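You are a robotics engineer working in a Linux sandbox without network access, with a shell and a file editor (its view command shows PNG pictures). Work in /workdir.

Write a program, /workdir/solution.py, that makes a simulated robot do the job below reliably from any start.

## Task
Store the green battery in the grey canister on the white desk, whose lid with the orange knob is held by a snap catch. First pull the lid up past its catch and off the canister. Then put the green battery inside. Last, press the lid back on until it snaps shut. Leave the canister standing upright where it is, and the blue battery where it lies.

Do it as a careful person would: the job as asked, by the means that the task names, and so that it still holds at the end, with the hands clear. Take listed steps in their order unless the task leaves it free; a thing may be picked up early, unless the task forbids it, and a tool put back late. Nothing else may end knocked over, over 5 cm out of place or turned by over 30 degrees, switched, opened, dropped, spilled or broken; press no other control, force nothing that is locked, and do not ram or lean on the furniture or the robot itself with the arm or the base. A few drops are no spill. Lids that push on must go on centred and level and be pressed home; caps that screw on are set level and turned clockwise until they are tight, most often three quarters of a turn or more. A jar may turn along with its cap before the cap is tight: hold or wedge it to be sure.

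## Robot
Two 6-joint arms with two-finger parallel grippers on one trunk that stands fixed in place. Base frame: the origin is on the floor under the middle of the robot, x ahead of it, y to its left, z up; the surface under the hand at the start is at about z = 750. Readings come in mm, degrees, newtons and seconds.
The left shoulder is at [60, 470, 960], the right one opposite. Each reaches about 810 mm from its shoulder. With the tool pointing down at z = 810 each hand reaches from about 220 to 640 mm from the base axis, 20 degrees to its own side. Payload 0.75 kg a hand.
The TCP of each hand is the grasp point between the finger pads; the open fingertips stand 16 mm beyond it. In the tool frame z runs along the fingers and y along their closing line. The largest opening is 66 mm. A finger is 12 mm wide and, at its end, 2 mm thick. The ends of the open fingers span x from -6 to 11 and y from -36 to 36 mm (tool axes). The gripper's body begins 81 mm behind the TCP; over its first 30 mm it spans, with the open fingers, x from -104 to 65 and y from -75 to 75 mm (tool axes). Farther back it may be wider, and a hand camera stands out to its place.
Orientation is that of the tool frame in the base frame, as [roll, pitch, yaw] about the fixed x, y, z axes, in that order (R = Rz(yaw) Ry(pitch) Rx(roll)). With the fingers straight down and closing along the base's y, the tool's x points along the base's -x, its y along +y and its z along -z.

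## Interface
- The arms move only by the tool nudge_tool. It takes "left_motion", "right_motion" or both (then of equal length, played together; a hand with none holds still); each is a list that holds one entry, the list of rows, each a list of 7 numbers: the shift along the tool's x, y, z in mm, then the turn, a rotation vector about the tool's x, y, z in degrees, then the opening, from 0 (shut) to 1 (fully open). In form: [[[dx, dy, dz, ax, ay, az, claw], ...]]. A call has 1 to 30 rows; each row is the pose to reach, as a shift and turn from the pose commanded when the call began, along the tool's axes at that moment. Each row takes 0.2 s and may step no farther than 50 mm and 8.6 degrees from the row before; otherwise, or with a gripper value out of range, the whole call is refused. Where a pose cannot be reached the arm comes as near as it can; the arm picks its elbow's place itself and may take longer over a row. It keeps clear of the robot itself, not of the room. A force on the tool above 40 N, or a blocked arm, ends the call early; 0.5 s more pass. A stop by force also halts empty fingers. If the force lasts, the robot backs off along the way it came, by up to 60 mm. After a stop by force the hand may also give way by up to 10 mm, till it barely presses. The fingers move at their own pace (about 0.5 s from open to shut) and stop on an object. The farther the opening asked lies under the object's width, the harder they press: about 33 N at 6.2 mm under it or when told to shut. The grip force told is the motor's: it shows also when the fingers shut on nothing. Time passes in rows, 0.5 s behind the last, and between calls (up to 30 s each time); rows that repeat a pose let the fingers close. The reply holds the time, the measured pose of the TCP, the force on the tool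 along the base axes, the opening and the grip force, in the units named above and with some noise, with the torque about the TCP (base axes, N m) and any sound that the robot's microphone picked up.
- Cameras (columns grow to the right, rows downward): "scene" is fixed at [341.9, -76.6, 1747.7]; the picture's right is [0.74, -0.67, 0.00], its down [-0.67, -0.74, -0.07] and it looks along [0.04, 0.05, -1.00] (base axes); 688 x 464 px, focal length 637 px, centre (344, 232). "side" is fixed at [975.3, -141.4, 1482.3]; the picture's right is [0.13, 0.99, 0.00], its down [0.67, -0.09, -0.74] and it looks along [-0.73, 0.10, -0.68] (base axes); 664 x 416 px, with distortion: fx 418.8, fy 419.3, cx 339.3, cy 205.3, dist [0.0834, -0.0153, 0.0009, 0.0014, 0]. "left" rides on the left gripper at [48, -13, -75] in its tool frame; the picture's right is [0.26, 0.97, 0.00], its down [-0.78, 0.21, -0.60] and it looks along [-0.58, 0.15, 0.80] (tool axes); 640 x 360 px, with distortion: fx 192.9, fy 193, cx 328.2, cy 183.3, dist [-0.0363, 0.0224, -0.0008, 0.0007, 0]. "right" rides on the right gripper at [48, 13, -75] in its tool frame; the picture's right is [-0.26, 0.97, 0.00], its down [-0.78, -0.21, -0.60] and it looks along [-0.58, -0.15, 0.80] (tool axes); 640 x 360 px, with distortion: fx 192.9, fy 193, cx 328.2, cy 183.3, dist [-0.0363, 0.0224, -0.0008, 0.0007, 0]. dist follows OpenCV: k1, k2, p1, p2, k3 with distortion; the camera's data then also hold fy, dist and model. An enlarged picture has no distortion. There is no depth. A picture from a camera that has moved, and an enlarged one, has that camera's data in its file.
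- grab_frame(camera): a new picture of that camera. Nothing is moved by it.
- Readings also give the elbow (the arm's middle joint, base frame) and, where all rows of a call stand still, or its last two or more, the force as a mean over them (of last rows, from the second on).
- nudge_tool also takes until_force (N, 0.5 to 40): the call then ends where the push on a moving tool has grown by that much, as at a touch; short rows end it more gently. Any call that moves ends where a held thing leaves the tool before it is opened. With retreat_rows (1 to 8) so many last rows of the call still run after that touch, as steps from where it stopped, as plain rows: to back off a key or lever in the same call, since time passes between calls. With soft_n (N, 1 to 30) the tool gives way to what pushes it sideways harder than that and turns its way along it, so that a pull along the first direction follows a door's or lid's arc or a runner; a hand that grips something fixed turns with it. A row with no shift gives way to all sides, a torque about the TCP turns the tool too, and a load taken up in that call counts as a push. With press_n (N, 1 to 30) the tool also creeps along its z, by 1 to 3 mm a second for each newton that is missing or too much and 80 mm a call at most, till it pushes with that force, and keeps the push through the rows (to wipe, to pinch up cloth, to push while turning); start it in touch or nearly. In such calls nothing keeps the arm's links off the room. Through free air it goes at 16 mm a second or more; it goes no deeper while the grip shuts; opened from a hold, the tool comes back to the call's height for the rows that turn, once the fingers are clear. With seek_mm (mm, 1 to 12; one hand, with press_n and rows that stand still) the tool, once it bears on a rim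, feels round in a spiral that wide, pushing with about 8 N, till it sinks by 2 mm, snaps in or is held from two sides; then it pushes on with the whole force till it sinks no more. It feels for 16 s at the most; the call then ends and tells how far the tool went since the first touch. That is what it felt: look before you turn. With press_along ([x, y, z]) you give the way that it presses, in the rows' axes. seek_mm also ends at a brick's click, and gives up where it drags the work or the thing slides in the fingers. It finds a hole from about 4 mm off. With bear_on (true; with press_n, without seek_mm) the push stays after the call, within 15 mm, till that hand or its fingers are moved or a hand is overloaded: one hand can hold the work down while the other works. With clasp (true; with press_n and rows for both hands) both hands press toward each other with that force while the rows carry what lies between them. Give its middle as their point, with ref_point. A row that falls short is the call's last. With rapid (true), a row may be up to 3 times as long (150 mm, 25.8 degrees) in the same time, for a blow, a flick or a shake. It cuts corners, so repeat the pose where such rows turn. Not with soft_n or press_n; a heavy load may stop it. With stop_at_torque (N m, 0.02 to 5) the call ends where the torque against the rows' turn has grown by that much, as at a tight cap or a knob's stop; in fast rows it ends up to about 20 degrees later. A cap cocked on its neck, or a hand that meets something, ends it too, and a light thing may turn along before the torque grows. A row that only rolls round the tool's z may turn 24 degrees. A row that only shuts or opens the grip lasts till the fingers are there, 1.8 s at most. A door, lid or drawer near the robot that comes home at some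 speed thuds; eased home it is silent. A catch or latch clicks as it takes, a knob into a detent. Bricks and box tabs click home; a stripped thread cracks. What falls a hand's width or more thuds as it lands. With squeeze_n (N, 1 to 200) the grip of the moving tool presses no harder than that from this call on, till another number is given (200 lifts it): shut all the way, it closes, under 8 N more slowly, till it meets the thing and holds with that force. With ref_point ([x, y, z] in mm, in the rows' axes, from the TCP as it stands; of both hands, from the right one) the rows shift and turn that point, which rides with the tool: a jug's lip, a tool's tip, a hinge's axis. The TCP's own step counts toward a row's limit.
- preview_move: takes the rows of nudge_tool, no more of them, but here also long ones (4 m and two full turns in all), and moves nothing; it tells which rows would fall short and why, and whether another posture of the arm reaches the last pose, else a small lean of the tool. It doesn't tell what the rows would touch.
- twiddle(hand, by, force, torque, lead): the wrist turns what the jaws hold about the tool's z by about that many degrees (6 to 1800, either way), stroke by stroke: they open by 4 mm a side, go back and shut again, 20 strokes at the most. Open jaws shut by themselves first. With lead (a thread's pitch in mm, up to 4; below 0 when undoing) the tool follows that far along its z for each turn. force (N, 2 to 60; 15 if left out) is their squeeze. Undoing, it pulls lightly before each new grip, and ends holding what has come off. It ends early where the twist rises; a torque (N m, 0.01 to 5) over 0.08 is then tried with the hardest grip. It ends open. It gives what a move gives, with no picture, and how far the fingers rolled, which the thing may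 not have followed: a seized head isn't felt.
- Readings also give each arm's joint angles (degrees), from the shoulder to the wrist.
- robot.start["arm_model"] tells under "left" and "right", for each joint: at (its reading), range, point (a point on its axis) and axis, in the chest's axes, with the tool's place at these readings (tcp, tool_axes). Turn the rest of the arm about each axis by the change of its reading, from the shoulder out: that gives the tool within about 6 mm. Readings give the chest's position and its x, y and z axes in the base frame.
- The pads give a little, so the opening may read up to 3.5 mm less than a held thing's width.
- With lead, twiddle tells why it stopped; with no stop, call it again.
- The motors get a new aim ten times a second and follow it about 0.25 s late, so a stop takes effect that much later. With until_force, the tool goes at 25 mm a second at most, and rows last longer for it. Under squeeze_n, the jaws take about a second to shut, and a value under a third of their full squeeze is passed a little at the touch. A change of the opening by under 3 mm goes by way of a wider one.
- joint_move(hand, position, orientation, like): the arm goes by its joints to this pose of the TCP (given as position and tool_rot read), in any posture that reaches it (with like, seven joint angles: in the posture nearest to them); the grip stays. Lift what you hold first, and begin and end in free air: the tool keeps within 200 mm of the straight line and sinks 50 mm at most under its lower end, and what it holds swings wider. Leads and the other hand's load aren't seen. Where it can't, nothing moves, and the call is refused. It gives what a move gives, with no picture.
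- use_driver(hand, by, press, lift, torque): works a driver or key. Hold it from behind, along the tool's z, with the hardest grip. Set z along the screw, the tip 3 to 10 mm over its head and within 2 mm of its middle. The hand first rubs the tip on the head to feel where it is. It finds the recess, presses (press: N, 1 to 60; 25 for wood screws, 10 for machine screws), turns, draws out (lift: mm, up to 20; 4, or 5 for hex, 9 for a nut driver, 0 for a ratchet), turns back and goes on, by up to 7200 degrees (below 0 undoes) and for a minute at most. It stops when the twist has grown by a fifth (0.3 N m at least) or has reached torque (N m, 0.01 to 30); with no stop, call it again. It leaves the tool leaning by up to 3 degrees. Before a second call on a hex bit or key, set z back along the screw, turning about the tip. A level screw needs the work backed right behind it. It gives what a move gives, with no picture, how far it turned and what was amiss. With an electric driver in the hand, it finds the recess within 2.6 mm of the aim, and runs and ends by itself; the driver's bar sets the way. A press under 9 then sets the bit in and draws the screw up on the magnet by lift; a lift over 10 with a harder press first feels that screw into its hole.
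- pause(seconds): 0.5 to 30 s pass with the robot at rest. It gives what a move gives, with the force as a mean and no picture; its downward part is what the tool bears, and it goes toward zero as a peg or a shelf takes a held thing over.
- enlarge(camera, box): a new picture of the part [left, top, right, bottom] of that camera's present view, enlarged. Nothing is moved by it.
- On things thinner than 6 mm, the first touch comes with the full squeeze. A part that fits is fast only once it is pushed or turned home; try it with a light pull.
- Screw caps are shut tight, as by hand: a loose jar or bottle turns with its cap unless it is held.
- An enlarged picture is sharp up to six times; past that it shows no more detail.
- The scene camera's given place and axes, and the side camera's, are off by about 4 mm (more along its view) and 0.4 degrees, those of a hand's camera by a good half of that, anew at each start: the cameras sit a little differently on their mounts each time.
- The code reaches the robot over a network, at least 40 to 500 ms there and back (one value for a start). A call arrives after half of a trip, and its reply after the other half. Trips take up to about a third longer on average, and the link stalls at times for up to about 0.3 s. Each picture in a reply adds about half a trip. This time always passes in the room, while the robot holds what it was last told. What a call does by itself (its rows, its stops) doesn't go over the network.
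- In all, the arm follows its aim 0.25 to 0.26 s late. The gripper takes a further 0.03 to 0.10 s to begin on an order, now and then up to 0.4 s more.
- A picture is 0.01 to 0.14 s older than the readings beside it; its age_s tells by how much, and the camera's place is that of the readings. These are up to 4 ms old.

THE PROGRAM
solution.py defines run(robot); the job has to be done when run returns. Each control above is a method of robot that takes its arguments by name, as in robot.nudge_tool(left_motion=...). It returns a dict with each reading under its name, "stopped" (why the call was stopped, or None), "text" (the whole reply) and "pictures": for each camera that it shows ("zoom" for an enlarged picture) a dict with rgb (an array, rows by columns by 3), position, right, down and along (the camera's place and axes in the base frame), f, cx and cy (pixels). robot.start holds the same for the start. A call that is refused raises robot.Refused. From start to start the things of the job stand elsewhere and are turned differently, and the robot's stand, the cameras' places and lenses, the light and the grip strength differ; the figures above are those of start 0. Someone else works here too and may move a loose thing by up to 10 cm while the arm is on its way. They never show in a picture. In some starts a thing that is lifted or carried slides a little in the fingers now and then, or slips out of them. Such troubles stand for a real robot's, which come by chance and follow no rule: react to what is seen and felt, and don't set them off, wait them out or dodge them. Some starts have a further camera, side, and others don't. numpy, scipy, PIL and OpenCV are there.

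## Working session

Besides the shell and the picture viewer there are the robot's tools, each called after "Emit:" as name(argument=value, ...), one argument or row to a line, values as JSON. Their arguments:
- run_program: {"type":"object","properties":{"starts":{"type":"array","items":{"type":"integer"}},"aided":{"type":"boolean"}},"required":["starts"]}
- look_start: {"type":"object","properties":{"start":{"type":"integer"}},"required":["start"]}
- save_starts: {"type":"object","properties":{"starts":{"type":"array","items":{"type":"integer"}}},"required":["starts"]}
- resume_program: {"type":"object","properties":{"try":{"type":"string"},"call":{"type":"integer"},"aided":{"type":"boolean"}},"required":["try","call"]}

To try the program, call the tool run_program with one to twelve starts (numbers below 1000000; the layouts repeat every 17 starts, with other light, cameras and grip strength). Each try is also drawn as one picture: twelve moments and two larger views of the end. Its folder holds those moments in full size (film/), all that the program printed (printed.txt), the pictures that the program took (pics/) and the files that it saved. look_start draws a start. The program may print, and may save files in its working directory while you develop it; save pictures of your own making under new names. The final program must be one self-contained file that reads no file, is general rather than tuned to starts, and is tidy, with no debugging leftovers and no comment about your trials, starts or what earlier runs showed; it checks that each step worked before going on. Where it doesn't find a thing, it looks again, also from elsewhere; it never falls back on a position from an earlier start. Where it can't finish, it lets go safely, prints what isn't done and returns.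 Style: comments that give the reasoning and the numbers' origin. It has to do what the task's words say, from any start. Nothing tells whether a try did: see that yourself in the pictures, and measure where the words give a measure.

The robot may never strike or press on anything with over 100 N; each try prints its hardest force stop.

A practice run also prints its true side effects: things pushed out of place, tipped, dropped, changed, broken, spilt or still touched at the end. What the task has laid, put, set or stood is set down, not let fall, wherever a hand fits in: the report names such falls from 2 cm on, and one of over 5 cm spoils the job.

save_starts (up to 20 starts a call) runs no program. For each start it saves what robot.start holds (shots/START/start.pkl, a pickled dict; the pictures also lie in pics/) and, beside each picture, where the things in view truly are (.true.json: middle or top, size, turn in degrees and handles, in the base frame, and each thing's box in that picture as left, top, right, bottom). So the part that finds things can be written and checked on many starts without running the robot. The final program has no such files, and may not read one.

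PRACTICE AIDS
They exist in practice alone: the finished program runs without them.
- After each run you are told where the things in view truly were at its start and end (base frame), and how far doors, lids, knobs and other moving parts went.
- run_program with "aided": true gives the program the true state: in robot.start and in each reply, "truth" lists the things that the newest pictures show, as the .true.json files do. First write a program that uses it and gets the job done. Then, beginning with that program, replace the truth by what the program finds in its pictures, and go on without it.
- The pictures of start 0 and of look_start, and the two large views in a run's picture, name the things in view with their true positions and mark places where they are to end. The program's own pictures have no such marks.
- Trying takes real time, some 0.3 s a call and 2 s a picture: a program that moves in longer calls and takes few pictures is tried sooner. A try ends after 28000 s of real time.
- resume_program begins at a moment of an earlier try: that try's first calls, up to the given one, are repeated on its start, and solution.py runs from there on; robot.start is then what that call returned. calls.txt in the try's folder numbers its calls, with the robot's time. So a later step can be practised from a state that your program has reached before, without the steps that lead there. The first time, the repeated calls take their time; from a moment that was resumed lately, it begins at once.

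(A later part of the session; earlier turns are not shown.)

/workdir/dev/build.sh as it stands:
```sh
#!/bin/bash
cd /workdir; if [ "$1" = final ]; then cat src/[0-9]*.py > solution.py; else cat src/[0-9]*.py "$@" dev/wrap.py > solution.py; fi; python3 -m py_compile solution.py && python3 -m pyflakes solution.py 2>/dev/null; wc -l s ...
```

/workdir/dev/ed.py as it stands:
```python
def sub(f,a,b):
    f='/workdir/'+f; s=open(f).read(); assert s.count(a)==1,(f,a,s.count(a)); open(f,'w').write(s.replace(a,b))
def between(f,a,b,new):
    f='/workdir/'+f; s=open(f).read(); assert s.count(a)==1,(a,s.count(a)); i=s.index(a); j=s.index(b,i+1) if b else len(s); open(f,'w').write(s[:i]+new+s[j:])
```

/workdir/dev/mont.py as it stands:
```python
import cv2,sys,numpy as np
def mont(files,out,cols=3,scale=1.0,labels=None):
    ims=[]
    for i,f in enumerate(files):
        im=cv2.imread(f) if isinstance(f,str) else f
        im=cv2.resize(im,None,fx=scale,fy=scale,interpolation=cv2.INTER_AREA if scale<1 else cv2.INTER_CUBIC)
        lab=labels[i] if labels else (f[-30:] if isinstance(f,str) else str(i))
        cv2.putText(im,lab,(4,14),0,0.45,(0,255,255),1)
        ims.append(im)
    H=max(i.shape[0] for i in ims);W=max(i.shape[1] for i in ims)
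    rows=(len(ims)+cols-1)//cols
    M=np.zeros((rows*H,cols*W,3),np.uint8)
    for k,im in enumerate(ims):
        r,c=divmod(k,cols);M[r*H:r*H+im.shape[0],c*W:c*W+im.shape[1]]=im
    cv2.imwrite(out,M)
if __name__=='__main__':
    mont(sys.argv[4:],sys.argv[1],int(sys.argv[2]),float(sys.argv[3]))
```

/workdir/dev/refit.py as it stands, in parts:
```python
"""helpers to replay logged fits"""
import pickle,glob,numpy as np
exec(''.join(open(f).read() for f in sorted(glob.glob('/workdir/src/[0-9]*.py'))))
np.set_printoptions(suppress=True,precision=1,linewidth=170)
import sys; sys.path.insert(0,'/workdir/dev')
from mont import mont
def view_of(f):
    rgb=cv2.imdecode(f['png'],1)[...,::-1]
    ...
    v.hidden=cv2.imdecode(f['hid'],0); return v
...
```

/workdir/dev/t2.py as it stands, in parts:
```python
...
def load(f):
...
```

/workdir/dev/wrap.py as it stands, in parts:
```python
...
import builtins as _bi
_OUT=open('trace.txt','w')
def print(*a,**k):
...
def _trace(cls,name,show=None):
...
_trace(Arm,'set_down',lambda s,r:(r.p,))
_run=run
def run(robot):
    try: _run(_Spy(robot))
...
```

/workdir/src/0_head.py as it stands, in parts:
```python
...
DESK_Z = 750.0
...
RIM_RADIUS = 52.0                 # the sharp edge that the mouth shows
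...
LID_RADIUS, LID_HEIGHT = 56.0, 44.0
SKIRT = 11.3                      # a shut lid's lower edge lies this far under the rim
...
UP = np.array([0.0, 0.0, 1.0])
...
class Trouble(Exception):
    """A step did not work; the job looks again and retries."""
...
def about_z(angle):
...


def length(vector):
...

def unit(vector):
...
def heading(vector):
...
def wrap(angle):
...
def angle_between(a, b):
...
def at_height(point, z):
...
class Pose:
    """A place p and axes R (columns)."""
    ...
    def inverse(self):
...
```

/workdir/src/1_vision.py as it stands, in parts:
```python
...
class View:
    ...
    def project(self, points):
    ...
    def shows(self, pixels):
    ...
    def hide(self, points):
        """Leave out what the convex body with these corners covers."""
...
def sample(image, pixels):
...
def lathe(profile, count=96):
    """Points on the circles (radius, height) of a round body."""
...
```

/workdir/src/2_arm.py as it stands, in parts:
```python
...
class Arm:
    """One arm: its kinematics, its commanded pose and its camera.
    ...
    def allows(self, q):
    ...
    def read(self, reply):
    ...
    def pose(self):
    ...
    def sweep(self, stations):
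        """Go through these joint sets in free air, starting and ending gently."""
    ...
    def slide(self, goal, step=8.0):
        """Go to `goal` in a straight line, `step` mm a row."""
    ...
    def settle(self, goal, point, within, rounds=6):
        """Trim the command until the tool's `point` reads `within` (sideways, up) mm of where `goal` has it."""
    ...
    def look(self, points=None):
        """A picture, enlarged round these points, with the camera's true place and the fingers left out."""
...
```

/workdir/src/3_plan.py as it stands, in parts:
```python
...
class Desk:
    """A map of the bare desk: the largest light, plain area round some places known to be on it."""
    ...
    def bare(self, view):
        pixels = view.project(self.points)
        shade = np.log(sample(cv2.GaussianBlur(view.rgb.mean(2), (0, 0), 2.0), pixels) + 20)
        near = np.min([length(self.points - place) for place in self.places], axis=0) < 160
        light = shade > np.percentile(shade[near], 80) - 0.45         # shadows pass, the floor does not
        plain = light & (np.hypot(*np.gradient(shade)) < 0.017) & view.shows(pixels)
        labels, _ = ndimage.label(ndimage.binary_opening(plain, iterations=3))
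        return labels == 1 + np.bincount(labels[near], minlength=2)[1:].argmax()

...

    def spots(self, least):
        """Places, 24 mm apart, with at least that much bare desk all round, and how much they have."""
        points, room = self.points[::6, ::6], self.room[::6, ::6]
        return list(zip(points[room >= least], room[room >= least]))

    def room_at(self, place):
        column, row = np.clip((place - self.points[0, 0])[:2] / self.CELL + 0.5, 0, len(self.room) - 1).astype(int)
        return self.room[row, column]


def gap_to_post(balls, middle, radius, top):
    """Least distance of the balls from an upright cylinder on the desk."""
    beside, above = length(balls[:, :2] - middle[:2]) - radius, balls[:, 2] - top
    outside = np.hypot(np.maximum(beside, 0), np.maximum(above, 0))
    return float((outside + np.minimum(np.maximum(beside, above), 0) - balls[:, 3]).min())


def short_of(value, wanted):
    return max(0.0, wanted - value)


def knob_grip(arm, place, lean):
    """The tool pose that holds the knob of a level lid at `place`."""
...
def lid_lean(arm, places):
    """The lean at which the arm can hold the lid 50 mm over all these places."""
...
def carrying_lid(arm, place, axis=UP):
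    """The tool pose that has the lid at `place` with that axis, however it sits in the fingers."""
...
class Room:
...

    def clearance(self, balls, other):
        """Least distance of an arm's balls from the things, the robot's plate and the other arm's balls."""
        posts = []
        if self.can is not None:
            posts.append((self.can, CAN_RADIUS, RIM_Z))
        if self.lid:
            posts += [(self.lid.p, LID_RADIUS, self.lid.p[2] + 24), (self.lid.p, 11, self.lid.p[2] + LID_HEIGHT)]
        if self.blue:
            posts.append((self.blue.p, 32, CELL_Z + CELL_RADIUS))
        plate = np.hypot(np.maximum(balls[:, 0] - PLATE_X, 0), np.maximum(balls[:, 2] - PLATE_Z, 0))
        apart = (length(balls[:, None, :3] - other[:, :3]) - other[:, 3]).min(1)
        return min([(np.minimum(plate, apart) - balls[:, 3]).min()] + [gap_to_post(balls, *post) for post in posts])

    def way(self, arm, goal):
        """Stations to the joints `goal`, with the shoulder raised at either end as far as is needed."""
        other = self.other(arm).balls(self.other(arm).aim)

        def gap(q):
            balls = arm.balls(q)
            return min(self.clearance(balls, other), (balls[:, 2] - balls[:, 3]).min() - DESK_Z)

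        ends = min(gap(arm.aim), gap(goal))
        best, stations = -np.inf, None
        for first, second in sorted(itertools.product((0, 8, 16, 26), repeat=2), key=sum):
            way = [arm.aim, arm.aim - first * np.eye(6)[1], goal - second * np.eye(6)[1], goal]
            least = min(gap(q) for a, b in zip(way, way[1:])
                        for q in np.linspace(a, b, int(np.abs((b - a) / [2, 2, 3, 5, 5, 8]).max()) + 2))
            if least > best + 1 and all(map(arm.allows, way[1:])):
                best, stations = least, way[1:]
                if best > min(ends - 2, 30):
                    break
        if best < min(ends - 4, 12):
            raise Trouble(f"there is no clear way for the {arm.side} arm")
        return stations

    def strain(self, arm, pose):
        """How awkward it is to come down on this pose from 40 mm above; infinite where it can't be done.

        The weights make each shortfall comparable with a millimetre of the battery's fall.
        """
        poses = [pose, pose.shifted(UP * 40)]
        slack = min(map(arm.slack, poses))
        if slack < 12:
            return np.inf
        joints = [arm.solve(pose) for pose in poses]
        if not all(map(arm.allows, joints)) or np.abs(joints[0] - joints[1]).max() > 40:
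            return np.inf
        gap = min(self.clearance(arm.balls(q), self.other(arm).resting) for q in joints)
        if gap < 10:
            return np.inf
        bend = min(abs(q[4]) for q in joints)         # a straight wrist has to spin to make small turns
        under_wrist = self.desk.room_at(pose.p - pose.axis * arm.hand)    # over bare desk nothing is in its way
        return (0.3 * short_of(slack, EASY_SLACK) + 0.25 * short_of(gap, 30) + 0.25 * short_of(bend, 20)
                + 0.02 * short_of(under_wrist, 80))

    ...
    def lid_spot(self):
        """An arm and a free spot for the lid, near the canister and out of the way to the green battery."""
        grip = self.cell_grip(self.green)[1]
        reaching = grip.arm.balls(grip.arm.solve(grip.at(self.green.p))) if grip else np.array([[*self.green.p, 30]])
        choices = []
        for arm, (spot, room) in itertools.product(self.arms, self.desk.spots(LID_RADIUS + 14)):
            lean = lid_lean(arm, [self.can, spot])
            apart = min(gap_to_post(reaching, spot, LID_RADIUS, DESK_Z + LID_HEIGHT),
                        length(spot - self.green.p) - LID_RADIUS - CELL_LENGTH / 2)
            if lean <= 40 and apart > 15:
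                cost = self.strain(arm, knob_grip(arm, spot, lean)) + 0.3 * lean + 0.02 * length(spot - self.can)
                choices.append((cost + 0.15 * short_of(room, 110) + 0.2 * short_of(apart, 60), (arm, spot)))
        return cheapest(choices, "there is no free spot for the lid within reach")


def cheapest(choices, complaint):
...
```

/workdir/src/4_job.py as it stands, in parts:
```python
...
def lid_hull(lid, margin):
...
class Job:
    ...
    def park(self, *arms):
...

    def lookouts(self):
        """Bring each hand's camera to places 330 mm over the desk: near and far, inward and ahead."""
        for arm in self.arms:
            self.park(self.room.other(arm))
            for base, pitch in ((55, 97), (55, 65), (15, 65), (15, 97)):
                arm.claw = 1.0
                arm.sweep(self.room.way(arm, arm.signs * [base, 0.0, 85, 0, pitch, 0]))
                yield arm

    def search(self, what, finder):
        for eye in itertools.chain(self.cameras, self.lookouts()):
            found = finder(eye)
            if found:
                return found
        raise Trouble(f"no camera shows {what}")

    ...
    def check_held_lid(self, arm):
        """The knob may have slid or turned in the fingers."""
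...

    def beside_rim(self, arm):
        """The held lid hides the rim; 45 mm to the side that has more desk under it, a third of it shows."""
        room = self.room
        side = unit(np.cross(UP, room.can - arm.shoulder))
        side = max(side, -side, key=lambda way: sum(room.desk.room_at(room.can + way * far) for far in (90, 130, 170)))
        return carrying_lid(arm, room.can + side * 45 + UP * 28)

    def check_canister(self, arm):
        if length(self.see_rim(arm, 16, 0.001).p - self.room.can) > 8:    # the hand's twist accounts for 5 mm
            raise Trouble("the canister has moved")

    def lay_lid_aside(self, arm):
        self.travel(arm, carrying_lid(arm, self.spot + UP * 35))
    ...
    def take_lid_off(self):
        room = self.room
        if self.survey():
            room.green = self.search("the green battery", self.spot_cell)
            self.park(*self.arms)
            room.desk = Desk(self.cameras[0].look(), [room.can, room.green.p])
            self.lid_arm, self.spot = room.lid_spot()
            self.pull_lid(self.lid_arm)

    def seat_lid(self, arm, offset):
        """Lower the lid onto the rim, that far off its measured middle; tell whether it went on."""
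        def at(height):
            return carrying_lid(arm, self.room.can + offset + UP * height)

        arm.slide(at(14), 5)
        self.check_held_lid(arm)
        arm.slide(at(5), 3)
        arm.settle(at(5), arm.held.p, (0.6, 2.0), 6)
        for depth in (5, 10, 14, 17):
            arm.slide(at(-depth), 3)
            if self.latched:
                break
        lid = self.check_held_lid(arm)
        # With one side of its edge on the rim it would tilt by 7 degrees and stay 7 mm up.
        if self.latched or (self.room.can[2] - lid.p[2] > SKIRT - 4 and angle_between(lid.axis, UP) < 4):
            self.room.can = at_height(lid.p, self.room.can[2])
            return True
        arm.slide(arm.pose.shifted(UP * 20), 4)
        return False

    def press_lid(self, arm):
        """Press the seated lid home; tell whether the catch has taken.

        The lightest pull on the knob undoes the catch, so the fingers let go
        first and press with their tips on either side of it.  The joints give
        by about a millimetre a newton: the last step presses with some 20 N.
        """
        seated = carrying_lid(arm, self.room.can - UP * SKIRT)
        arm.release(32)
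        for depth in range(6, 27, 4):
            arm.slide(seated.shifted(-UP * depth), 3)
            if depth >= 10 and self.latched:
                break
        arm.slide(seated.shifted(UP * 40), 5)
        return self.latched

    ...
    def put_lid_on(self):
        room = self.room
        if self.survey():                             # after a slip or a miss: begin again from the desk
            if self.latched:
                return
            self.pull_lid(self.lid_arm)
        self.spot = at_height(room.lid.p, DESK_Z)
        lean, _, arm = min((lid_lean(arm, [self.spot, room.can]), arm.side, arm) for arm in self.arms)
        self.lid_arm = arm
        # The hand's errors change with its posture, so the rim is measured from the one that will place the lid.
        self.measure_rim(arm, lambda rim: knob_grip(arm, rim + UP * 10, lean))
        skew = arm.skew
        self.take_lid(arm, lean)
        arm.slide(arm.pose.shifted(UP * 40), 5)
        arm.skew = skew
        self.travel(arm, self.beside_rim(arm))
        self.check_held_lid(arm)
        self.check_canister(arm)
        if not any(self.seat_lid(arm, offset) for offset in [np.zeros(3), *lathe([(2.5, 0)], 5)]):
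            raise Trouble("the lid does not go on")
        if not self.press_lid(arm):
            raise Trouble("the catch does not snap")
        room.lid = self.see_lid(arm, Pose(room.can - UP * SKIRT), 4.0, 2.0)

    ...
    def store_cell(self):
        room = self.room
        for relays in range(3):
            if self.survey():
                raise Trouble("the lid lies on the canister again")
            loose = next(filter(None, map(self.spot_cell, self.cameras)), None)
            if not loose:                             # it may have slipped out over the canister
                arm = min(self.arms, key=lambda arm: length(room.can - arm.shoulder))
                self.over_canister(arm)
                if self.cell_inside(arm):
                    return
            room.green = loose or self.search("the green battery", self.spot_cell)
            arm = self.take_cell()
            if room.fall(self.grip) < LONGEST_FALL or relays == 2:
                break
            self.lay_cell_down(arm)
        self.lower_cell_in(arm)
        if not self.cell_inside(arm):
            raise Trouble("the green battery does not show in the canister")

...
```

View /workdir/view/a.png

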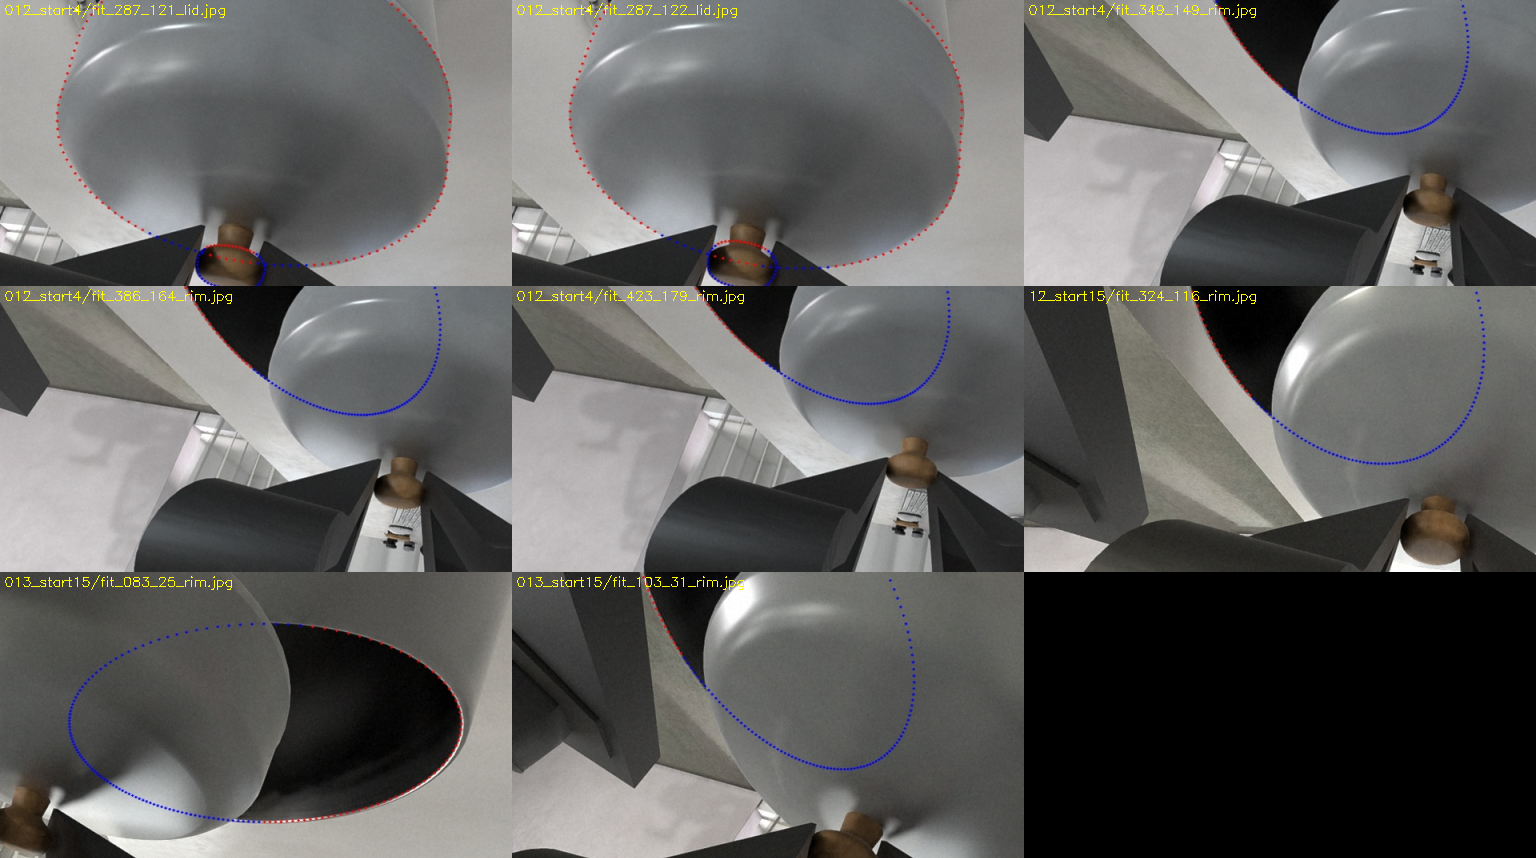

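```bash
cd /workdir; grep -B7 -A3 "slipped" runs/012_start15/trace.txt runs/012_start4/trace.txt | sed 's/| aa[^|]*//; s/runs.012_start//; s/trace.txt//' | cut -c1-190; grep -c "heard" runs/012*/trace.txt | tr '\n' ' '
```

```text
15/-#81 t111 << level [540.1 107.6 758.8] skew [-4.6  1.1  2.7]
15/-#83 t113 fit lid p [540.5 107.3 757.9] d [ 0.5 -0.2 -0.9] axis [-0.3  0.3 57.3] share 0.82 
15/-#83 t113 << level [540.1 107.7 757.9] skew [-4.7  1.6  2.7]
15/-#85 settle True rounds 1 [ 1.1 -1.4  1.9] -> [-0.4 -0.2 -1. ] [-0.   0.1 -0.1] q [-35.  43.  79. -12.  28.   9.]
15/-#86 grip left (0,) -> 19.6
15/-#87 t116 fit lid p [540.  108.3 757.7] d [-0.   0.6 -0.2] axis [ 2.2 -1.1 57.2] share 0.78 can [325, -105, 817] t0 y113 | lid [538, 102, 772] t0 y140
15/-#89 nudge_tool {'stopped': 'stopped in row 3 (left hand): the held thing left the tool; the commanded pose is now the measured one'}
15/:Trouble: the left arm's move ended early: the lid slipped out of the fingers.
15/-#90 t121 >> free_hands
15/-#91 t123 >> put_lid_on
15/-#94 t129 fit lid p [535.2  55.3 866.4] d [-4.3  0.5 -7.3] axis [ 4.7  5.3 56.9] share 0.31 can [325, -105, 817] t0 y113 
--
15/-#349 t423 << level [525.9  75.2 758.6] skew [-4.7  1.   2.9]
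15/-#351 t425 fit lid p [526.   75.4 757.8] d [ 0.1  0.2 -0.8] axis [-0.3  0.2 57.3] share 0.80 
15/-#351 t425 << level [525.7  75.7 757.8] skew [-4.8  1.3  2.8]
15/-#353 settle True rounds 1 [ 1.6 -0.5  3.1] -> [-0.3 -0.7 -0.9] [-0.2 -0.2  0.2] q [-39.  46.  74. -10.  33.   7.]
15/-#354 grip left (0,) -> 19.6
15/-#355 t428 fit lid p [524.2  74.9 757.2] d [-1.4 -0.7 -0.6] axis [ 1.7 -0.4 57.2] share 0.76 can [318, -101, 817] t0 y116 | lid [522, 71, 772] t0 y132
15/-#357 joint_move {'stopped': 'stopped (left hand): the held thing left the tool; the commanded pose is now the measured one', 'stopped (left hand)': 'the held thing left the tool; the com
15/:Trouble: the left arm's move ended early: the lid slipped out of the fingers.
15/-#357 t432 >> free_hands
15/-#358 t434 >> put_lid_on
15/-#361 t440 fit lid p [516.   21.1 868.7] d [-4.5 -0.8 -5. ] axis [ 6.3  6.3 56.6] share 0.36 can [318, -101, 817] t0 y116 
--
4/-#313 t544 << level [647.1 149.  749. ] skew [ 0.2 -2.2 -0.8]
4/-#315 t548 fit lid p [646.8 149.  748.5] d [-0.3  0.1 -0.5] axis [-0.6  0.3 57.3] share 0.69 
4/-#315 t548 << level [646.1 149.4 748.5] skew [ 0.2 -1.5 -0.8]
4/-#317 settle True rounds 1 [ 1.6 -0.2  3.4] -> [-0.3 -0.7 -0.4] [-0.2 -0.1 -0.2] q [-29.  55.  60.   0.  30.   1.]
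4/-#318 grip left (0,) -> 19.4
4/-#319 t554 fit lid p [645.6 150.2 748.3] d [-0.6  0.8 -0.3] axis [ 2.9 -0.5 57. ] share 0.71 can [379, -53, 817] t0 y48 | lid [647, 149, 772] t0 y78
4/-#321 nudge_tool {'stopped': 'stopped in row 10 (left hand): the held thing left the tool; the commanded pose is now the measured one'}
4/:Trouble: the left arm's move ended early: the lid slipped out of the fingers.
4/-#322 t561 >> free_hands
4/-#323 t564 >> put_lid_on
4/-#326 t570 fit lid p [608.6  59.9 863.4] d [ -1.1   0.3 -10.3] axis [ 5.6  3.9 56.9] share 0.33 can [379, -53, 817] t0 y48 
runs/012_start0/trace.txt:2 runs/012_start10/trace.txt:2 runs/012_start12/trace.txt:2 runs/012_start13/trace.txt:3 runs/012_start14/trace.txt:2 runs/012_start15/trace.txt:2 runs/012_start16/trace.txt:2 runs/012_start2/trace.txt:2 runs/012_start4/trace.txt:1 runs/012_start6/trace.txt:2 runs/012_start7/trace.txt:2 runs/012_start9/trace.txt:2 
```

```bash
cd /workdir; cat > /tmp/a.py <<'E'
exec(open('dev/refit.py').read())
class R: pass
r=R(); r.start=pickle.load(open('shots/0/start.pkl','rb'))
a=Arm(r,'right',[]); a.camera.shoot=lambda *x:r.start['pictures']['right']; a.opening=19
can=np.array([330,-80,885.]); out=unit(at_height(can-a.shoulder,0)); side=np.cross(UP,out)
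for lean in (0,10,20,30,40):
    a.held=knob_grip(a,can,lean).inverse()@Pose(can)
    for sg in(1,-1):
        row=[]
        for sh,back,up in((45,0,28),(55,0,28),(45+lean*.8,0,28),(45,lean,28),(50,lean*1.5,28),(50,lean,20)):
            a.reading=carrying_lid(a,can+side*sg*sh-out*back+UP*up); v=a.look(); v.hide(lid_hull(a.pose@a.held,2))
            row.append(int(v.shows(v.project(can+lathe([(52,0)],160))).sum()))
        print(lean,sg,row)
E
python3 /tmp/a.py
```

```text
0 1 [53, 68, 53, 53, 62, 65]
0 -1 [53, 49, 53, 53, 50, 45]
10 1 [57, 69, 67, 48, 54, 64]
10 -1 [35, 38, 38, 44, 55, 45]
20 1 [51, 63, 70, 38, 43, 58]
20 -1 [26, 30, 31, 41, 65, 49]
30 1 [37, 44, 51, 26, 23, 48]
30 -1 [18, 22, 26, 37, 59, 46]
40 1 [32, 36, 40, 0, 0, 33]
40 -1 [13, 16, 20, 30, 49, 41]
```

```bash
cd /workdir; python3 - <<'E'
import sys; sys.path.insert(0,'dev')
from ed import *
sub('src/3_plan.py','binary_opening(plain, iterations=3)','binary_opening(plain, iterations=5)')
between('src/3_plan.py','    def spots(self','    def room_at','''    def spots(self, least):
        """Places, 24 mm apart, with at least that much bare desk all round, and how much they have.

        A white wall looks like more desk, so only the ground near the things counts.
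        """
        points, room = self.points[::6, ::6], self.room[::6, ::6]
        good = (room >= least) & (length(points - np.mean(self.places, axis=0)) < 300)
        return list(zip(points[good], room[good]))

''')
between('src/3_plan.py','def gap_to_post','def short_of','''def gaps_to_post(balls, middle, radius, top):
    """Distance of each ball from an upright cylinder on the desk."""
    beside, above = length(balls[:, :2] - middle[:2]) - radius, balls[:, 2] - top
    outside = np.hypot(np.maximum(beside, 0), np.maximum(above, 0))
    return outside + np.minimum(np.maximum(beside, above), 0) - balls[:, 3]


''')
sub('src/3_plan.py','gap_to_post(reaching, spot, LID_RADIUS, DESK_Z + LID_HEIGHT),','gaps_to_post(reaching, spot, LID_RADIUS, DESK_Z + LID_HEIGHT).min(),')
sub('src/3_plan.py','"""Least distance of an arm\'s balls from the things,','"""Distance of each of an arm\'s balls from the things,')
sub('src/3_plan.py','return min([(np.minimum(plate, apart) - balls[:, 3]).min()] + [gap_to_post(balls, *post) for post in posts])','return np.min([np.minimum(plate, apart) - balls[:, 3]] + [gaps_to_post(balls, *post) for post in posts], axis=0)')
sub('src/3_plan.py','self.clearance(arm.balls(q), self.other(arm).resting) for','self.clearance(arm.balls(q), self.other(arm).resting).min() for')
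between('src/3_plan.py','    def way(self','    def strain','''    def way(self, arm, goal):
        """Stations to the joints `goal`, with the shoulder raised at either end where that helps.

        The moving tool trails by some 20 mm and a load may swing down, so nearness
        costs until the gap is about 70 mm.
        """
        other = self.other(arm).balls(self.other(arm).aim)

        def gaps(q):
            balls = arm.balls(q)
            return np.minimum(self.clearance(balls, other), balls[:, 2] - balls[:, 3] - DESK_Z)

        def nearness(a, b):
            steps = np.abs((b - a) / [2, 2, 3, 5, 5, 8]).max()        # of about 20 mm
            along = np.array([gaps(q) for q in np.linspace(a, b, int(steps) + 2)])
            return steps * np.exp(-along / 15).sum(1).mean() if along.min() > least else np.inf

        least = min(gaps(arm.aim).min() - 4, gaps(goal).min() - 4, 12)
        starts, goals = ([(q, 0.01 * rise + nearness(end, q)) for rise in (0, 8, 16, 26)
                          for q in [end - rise * np.eye(6)[1]] if arm.allows(q)] for end in (arm.aim, goal))
        return cheapest([(first + nearness(a, b) + last, [a, b, goal]) for a, first in starts for b, last in goals],
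                        f"there is no clear way for the {arm.side} arm")

''')
between('src/4_job.py','    def lookouts(self','    def search','''    def lookout(self, arm, base=55, pitch=97):
        """Bring the hand's camera to a place 400 mm over the desk."""
        self.park(self.room.other(arm))
        arm.claw = 1.0
        arm.sweep(self.room.way(arm, arm.signs * [base, 0.0, 85, 0, pitch, 0]))
        return arm

''')
sub('src/4_job.py','''        for eye in itertools.chain(self.cameras, self.lookouts()):
''','''        """Try the fixed cameras, then the hands': near and far, inward and ahead."""
        lookouts = (self.lookout(arm, *view) for arm in self.arms for view in ((55, 97), (55, 65), (15, 65), (15, 97)))
        for eye in itertools.chain(self.cameras, lookouts):
''')
sub('src/4_job.py','''            room.desk = Desk(self.cameras[0].look(), [room.can, room.green.p])''','''            room.desk = Desk(self.cameras[0].look(), self.lookout(room.nearer_arm()).look(), [room.can, room.green.p])''')
sub('src/4_job.py','''arm = min(self.arms, key=lambda arm: length(room.can - arm.shoulder))''','''arm = room.nearer_arm()''')
sub('src/3_plan.py','''    def clearance(self''','''    def nearer_arm(self):
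        return min(self.arms, key=lambda arm: length(self.can - arm.shoulder))

    def clearance(self''')
between('src/4_job.py','    def beside_rim','    def check_canister','''    def beside_rim(self, arm):
        """The held lid hides the rim; from 50 mm to the side that has more desk under it, a third of it shows.

        A leaning hand's camera looks farther ahead, so that one also keeps back by a millimetre a degree.
        """
        room = self.room
        ahead, side, _ = about_z(heading(room.can - arm.shoulder)).T
        side = max(side, -side, key=lambda way: sum(room.desk.room_at(room.can + way * far) for far in (90, 130, 170)))
        back = min(angle_between(arm.held.axis, -UP), 28)
        return carrying_lid(arm, room.can + side * 50 - ahead * back + UP * 28)

''')
between('src/4_job.py','    def seat_lid','    def press_lid','''    def seat_lid(self, arm):
        """Hook the lid's near edge over the rim, then level it and lower it.

        It has less than a millimetre of play on the rim, which is finer than the
        arm can place it.  Its hooked edge centres it from 3 mm off.
        """
        rim = self.room.can
        ahead = unit(at_height(rim - arm.shoulder, 0))

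        def at(beyond, dip, tilt):
            """Its middle that far beyond the rim's, its near edge that far under the rim."""
            sine, cosine = np.sin(np.radians(tilt)), np.cos(np.radians(tilt))
            return carrying_lid(arm, rim + ahead * beyond + UP * (RIM_RADIUS * sine - dip), UP * cosine - ahead * sine)

        arm.slide(at(-24, -10, 10), 5)
        self.check_held_lid(arm)
        arm.slide(at(-11, 5.5, 10), 3)                # a third of its edge now hangs round the rim
        arm.settle(at(-11, 5.5, 10), arm.held.p, (2.0, 1.2), 3)
        for station in ((2, 5.5, 10), (2.5, 8, 6), (3, 8, 2), (1.5, 10, 0), (0.5, 14, 0), (0.5, 17, 0)):
            if not self.latched:
                arm.slide(at(*station), 1.5)
        lid = self.check_held_lid(arm)
        # With one side of its edge on the rim it would tilt by 6 degrees or more and stay 4 mm up.
        if not self.latched and (rim[2] - lid.p[2] < SKIRT - 4 or angle_between(lid.axis, UP) > 4):
            raise Trouble("the lid does not go on")
        self.room.can = at_height(lid.p, rim[2])

''')
sub('src/4_job.py','''        if not any(self.seat_lid(arm, offset) for offset in [np.zeros(3), *lathe([(2.5, 0)], 5)]):
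            raise Trouble("the lid does not go on")
''','''        self.seat_lid(arm)
''')
sub('dev/wrap.py',"_run=run\n","""_desk=Desk.__init__
def _desk2(s,v,h,places):
    _desk(s,v,h,places); px=v.project(s.points)
    im=np.where(v.shows(px)[...,None],sample(v.rgb,px),0.8*sample(h.rgb,h.project(s.points)))[...,::-1].astype(np.uint8).copy(); im[s.room>0,0]//=2
    cv2.imwrite('desk.png',im[::-1])
Desk.__init__=_desk2
_trace(Room,'lid_spot',lambda s,r:(r[0].side,r[1],lid_lean(r[0],[s.can,r[1]])))
_run=run
""")
E
dev/build.sh
```

```text
1434 solution.py
```

Emit:
run_program(
  starts=[0,2,4,6,12,13,14,15,16],
  aided=true,
)

```text
start 0: the program ran to its end; ended at 180 s after 115 calls; force stops 0; side effects: none; picture: runs/017_start0/film.png
truly, at the start (base frame, mm): canister middle [433.0, -62.0, 817.0], turned -67.0 degrees; aa battery middle [592.0, -67.0, 757.0], turned -172.0 degrees; lid middle [433.0, -62.0, 893.0], turned -67.0 degrees; aa battery middle [259.0, -290.0, 757.0], turned -45.0 degrees
truly, at the end (base frame, mm): canister middle [436.0, -57.0, 817.0], turned -67.0 degrees; aa battery middle [441.0, -50.0, 761.0], turned -129.0 degrees; aa battery middle [259.0, -290.0, 757.0], turned -45.0 degrees; lid middle [436.0, -57.0, 893.0], turned -68.0 degrees
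truly, parts that move: ctrl key slides from 0 (shut) to 2 (open) mm: -0 at the start, -0 to -0 on the way, -0 at the end
#21 'pop'}; #108 'snap'}; #115 Done: the green battery is in the canister and the lid has snapped shut.

start 2: the program ran to its end; ended at 254 s after 146 calls; force stops 0; side effects: none; picture: runs/017_start2/film.png
truly, at the start (base frame, mm): canister middle [296.0, -7.0, 817.0], turned -35.0 degrees; aa battery middle [587.0, -41.0, 757.0], turned 15.0 degrees; lid middle [296.0, -7.0, 893.0], turned -35.0 degrees; aa battery middle [246.0, -207.0, 757.0], turned -45.0 degrees
truly, at the end (base frame, mm): canister middle [297.0, -4.0, 817.0], turned -34.0 degrees; aa battery middle [291.0, -18.0, 761.0], turned 66.0 degrees; aa battery middle [246.0, -207.0, 757.0], turned -45.0 degrees; lid middle [297.0, -4.0, 893.0], turned -34.0 degrees
#21 'pop'}; #52 Trouble: the right arm's move ended early: the battery slipped out of the fingers.
#71 Trouble: the right arm's move ended early: the battery slipped out of the fingers.
#141 'snap'}; #146 Done: the green battery is in the canister and the lid has snapped shut.

start 4: the program ran to its end; ended at 336 s after 179 calls; force stops 0; side effects: none; picture: runs/017_start4/film.png
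truly, at the start (base frame, mm): canister middle [383.0, -63.0, 817.0], turned 46.0 degrees; aa battery middle [562.0, 39.0, 757.0], turned -162.0 degrees; lid middle [383.0, -63.0, 893.0], turned 46.0 degrees; aa battery middle [337.0, -165.0, 757.0], turned -45.0 degrees
truly, at the end (base frame, mm): canister middle [382.0, -61.0, 817.0], turned 46.0 degrees; aa battery middle [360.0, -83.0, 761.0], turned 120.0 degrees; lid middle [382.0, -61.0, 892.0], turned 46.0 degrees; aa battery middle [337.0, -165.0, 757.0], turned -45.0 degrees
#21 'pop'}; #172 'snap'}; #179 Done: the green battery is in the canister and the lid has snapped shut.

start 6: the program ran to its end; ended at 163 s after 112 calls; force stops 0; side effects: none; picture: runs/017_start6/film.png
truly, at the start (base frame, mm): canister middle [469.0, 57.0, 817.0], turned -174.0 degrees; aa battery middle [582.0, 136.0, 757.0], turned 134.0 degrees; lid middle [469.0, 57.0, 893.0], turned -174.0 degrees; aa battery middle [337.0, -166.0, 757.0], turned -45.0 degrees
truly, at the end (base frame, mm): canister middle [469.0, 63.0, 817.0], turned -172.0 degrees; aa battery middle [467.0, 66.0, 761.0], turned 137.0 degrees; aa battery middle [337.0, -166.0, 757.0], turned -45.0 degrees; lid middle [469.0, 63.0, 893.0], turned -173.0 degrees
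#22 'pop'}; #104 'snap'}; #112 Done: the green battery is in the canister and the lid has snapped shut.

start 12: the program ran to its end; ended at 167 s after 111 calls; force stops 0; side effects: none; picture: runs/017_start12/film.png
truly, at the start (base frame, mm): canister middle [337.0, 0.0, 817.0], turned 5.0 degrees; aa battery middle [547.0, 20.0, 757.0], turned -176.0 degrees; lid middle [337.0, 0.0, 893.0], turned 5.0 degrees; aa battery middle [333.0, -169.0, 757.0], turned -45.0 degrees
truly, at the end (base frame, mm): canister middle [339.0, 4.0, 817.0], turned 5.0 degrees; aa battery middle [344.0, -9.0, 761.0], turned 118.0 degrees; lid middle [339.0, 4.0, 893.0], turned 5.0 degrees; aa battery middle [333.0, -169.0, 757.0], turned -45.0 degrees
truly, parts that move: ctrl key slides from 0 (shut) to 2 (open) mm: -0 at the start, -0 to -0 on the way, -0 at the end; caps key slides from 0 (shut) to 2 (open) mm: -0 at the start, -0 to -0 on the way, -0 at the end; esc key slides from 0 (shut) to 2 (open) mm: -0 at the start, -0 to -0 on the way, -0 at the end; tab key slides from 0 (shut) to 2 (open) mm: -0 at the start, -0 to -0 on the way, -0 at the end; shift key slides from 0 (shut) to 2 (open) mm: -0 at the start, -0 to -0 on the way, -0 at the end; one key slides from 0 (shut) to 2 (open) mm: -0 at the start, -0 to -0 on the way, -0 at the end; letter q key slides from 0 (shut) to 2 (open) mm: -0 at the start, -0 to -0 on the way, -0 at the end
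#21 'pop'}; #104 'snap'}; #111 Done: the green battery is in the canister and the lid has snapped shut.

start 13: the program ran to its end; ended at 184 s after 129 calls; force stops 0; side effects: none; picture: runs/017_start13/film.png
truly, at the start (base frame, mm): canister middle [328.0, -89.0, 817.0], turned 129.0 degrees; aa battery middle [518.0, -49.0, 757.0], turned 111.0 degrees; lid middle [328.0, -89.0, 893.0], turned 129.0 degrees; aa battery middle [328.0, -246.0, 757.0], turned -45.0 degrees
truly, at the end (base frame, mm): canister middle [331.0, -89.0, 817.0], turned 130.0 degrees; aa battery middle [328.0, -91.0, 761.0], turned 59.0 degrees; lid middle [331.0, -89.0, 893.0], turned 129.0 degrees; aa battery middle [328.0, -246.0, 757.0], turned -45.0 degrees
truly, parts that move: ctrl key slides from 0 (shut) to 2 (open) mm: -0 at the start, -0 to -0 on the way, -0 at the end; shift key slides from 0 (shut) to 2 (open) mm: -0 at the start, -0 to -0 on the way, -0 at the end; caps key slides from 0 (shut) to 2 (open) mm: -0 at the start, -0 to -0 on the way, -0 at the end; tab key slides from 0 (shut) to 2 (open) mm: -0 at the start, -0 to -0 on the way, -0 at the end; esc key slides from 0 (shut) to 2 (open) mm: -0 at the start, -0 to -0 on the way, -0 at the end; alt key slides from 0 (shut) to 2 (open) mm: -0 at the start, -0 to -0 on the way, -0 at the end; letter a key slides from 0 (shut) to 2 (open) mm: -0 at the start, -0 to -0 on the way, -0 at the end; one key slides from 0 (shut) to 2 (open) mm: -0 at the start, -0 to -0 on the way, -0 at the end
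#21 'pop'}; #53 Trouble: the right arm's move ended early: the battery slipped out of the fingers.
#122 'snap'}; #129 Done: the green battery is in the canister and the lid has snapped shut.

start 14: the program ran to its end; ended at 173 s after 111 calls; force stops 0; side effects: none; picture: runs/017_start14/film.png
truly, at the start (base frame, mm): canister middle [313.0, -38.0, 817.0], turned 88.0 degrees; aa battery middle [525.0, -17.0, 757.0], turned 67.0 degrees; lid middle [313.0, -38.0, 893.0], turned 88.0 degrees; aa battery middle [233.0, -264.0, 757.0], turned -45.0 degrees
truly, at the end (base frame, mm): canister middle [314.0, -33.0, 817.0], turned 87.0 degrees; aa battery middle [317.0, -35.0, 761.0], turned 56.0 degrees; aa battery middle [233.0, -264.0, 757.0], turned -45.0 degrees; lid middle [314.0, -33.0, 893.0], turned 88.0 degrees
truly, parts that move: ctrl key slides from 0 (shut) to 2 (open) mm: -0 at the start, -0 to -0 on the way, -0 at the end; shift key slides from 0 (shut) to 2 (open) mm: -0 at the start, -0 to -0 on the way, -0 at the end; caps key slides from 0 (shut) to 2 (open) mm: -0 at the start, -0 to -0 on the way, -0 at the end; tab key slides from 0 (shut) to 2 (open) mm: -0 at the start, -0 to -0 on the way, -0 at the end; esc key slides from 0 (shut) to 2 (open) mm: -0 at the start, -0 to -0 on the way, -0 at the end; alt key slides from 0 (shut) to 2 (open) mm: -0 at the start, -0 to -0 on the way, -0 at the end; letter a key slides from 0 (shut) to 2 (open) mm: -0 at the start, -0 to -0 on the way, -0 at the end; one key slides from 0 (shut) to 2 (open) mm: -0 at the start, -0 to -0 on the way, -0 at the end
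#24 'pop'}; #104 'snap'}; #111 Done: the green battery is in the canister and the lid has snapped shut.

start 15: the program ran to its end; ended at 152 s after 114 calls; force stops 0; side effects: none; picture: runs/017_start15/film.png
truly, at the start (base frame, mm): canister middle [327.0, -106.0, 817.0], turned 113.0 degrees; aa battery middle [452.0, -33.0, 757.0], turned -112.0 degrees; lid middle [327.0, -106.0, 893.0], turned 113.0 degrees; aa battery middle [258.0, -244.0, 757.0], turned -45.0 degrees
truly, at the end (base frame, mm): canister middle [332.0, -108.0, 817.0], turned 114.0 degrees; aa battery middle [334.0, -92.0, 761.0], turned -120.0 degrees; lid middle [331.0, -107.0, 892.0], turned 113.0 degrees; aa battery middle [258.0, -244.0, 757.0], turned -45.0 degrees
truly, parts that move: ctrl key slides from 0 (shut) to 2 (open) mm: -0 at the start, -0 to -0 on the way, -0 at the end; shift key slides from 0 (shut) to 2 (open) mm: -0 at the start, -0 to -0 on the way, -0 at the end; caps key slides from 0 (shut) to 2 (open) mm: -0 at the start, -0 to -0 on the way, -0 at the end; alt key slides from 0 (shut) to 2 (open) mm: -0 at the start, -0 to -0 on the way, -0 at the end; tab key slides from 0 (shut) to 2 (open) mm: -0 at the start, -0 to -0 on the way, -0 at the end; letter z key slides from 0 (shut) to 2 (open) mm: -0 at the start, -0 to -0 on the way, -0 at the end; esc key slides from 0 (shut) to 2 (open) mm: -0 at the start, -0 to -0 on the way, -0 at the end; letter a key slides from 0 (shut) to 2 (open) mm: -0 at the start, -0 to -0 on the way, -0 at the end
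#20 'pop'}; #107 'snap'}; #114 Done: the green battery is in the canister and the lid has snapped shut.

start 16: the program ran to its end; ended at 156 s after 111 calls; force stops 0; side effects: none; picture: runs/017_start16/film.png
truly, at the start (base frame, mm): canister middle [358.0, -113.0, 817.0], turned -139.0 degrees; aa battery middle [632.0, -138.0, 757.0], turned -7.0 degrees; lid middle [358.0, -113.0, 893.0], turned -139.0 degrees; aa battery middle [353.0, -243.0, 757.0], turned -45.0 degrees
truly, at the end (base frame, mm): canister middle [355.0, -105.0, 817.0], turned -136.0 degrees; aa battery middle [359.0, -101.0, 761.0], turned 54.0 degrees; lid middle [355.0, -106.0, 892.0], turned -137.0 degrees; aa battery middle [353.0, -243.0, 757.0], turned -45.0 degrees
truly, parts that move: ctrl key slides from 0 (shut) to 2 (open) mm: -0 at the start, -0 to -0 on the way, -0 at the end; shift key slides from 0 (shut) to 2 (open) mm: -0 at the start, -0 to -0 on the way, -0 at the end; caps key slides from 0 (shut) to 2 (open) mm: -0 at the start, -0 to -0 on the way, -0 at the end; tab key slides from 0 (shut) to 2 (open) mm: -0 at the start, -0 to -0 on the way, -0 at the end; alt key slides from 0 (shut) to 2 (open) mm: -0 at the start, -0 to -0 on the way, -0 at the end; esc key slides from 0 (shut) to 2 (open) mm: -0 at the start, -0 to -0 on the way, -0 at the end; letter a key slides from 0 (shut) to 2 (open) mm: -0 at the start, -0 to -0 on the way, -0 at the end; letter z key slides from 0 (shut) to 2 (open) mm: -0 at the start, -0 to -0 on the way, -0 at the end
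#20 'pop'}; #104 'snap'}; #111 Done: the green battery is in the canister and the lid has snapped shut.
```

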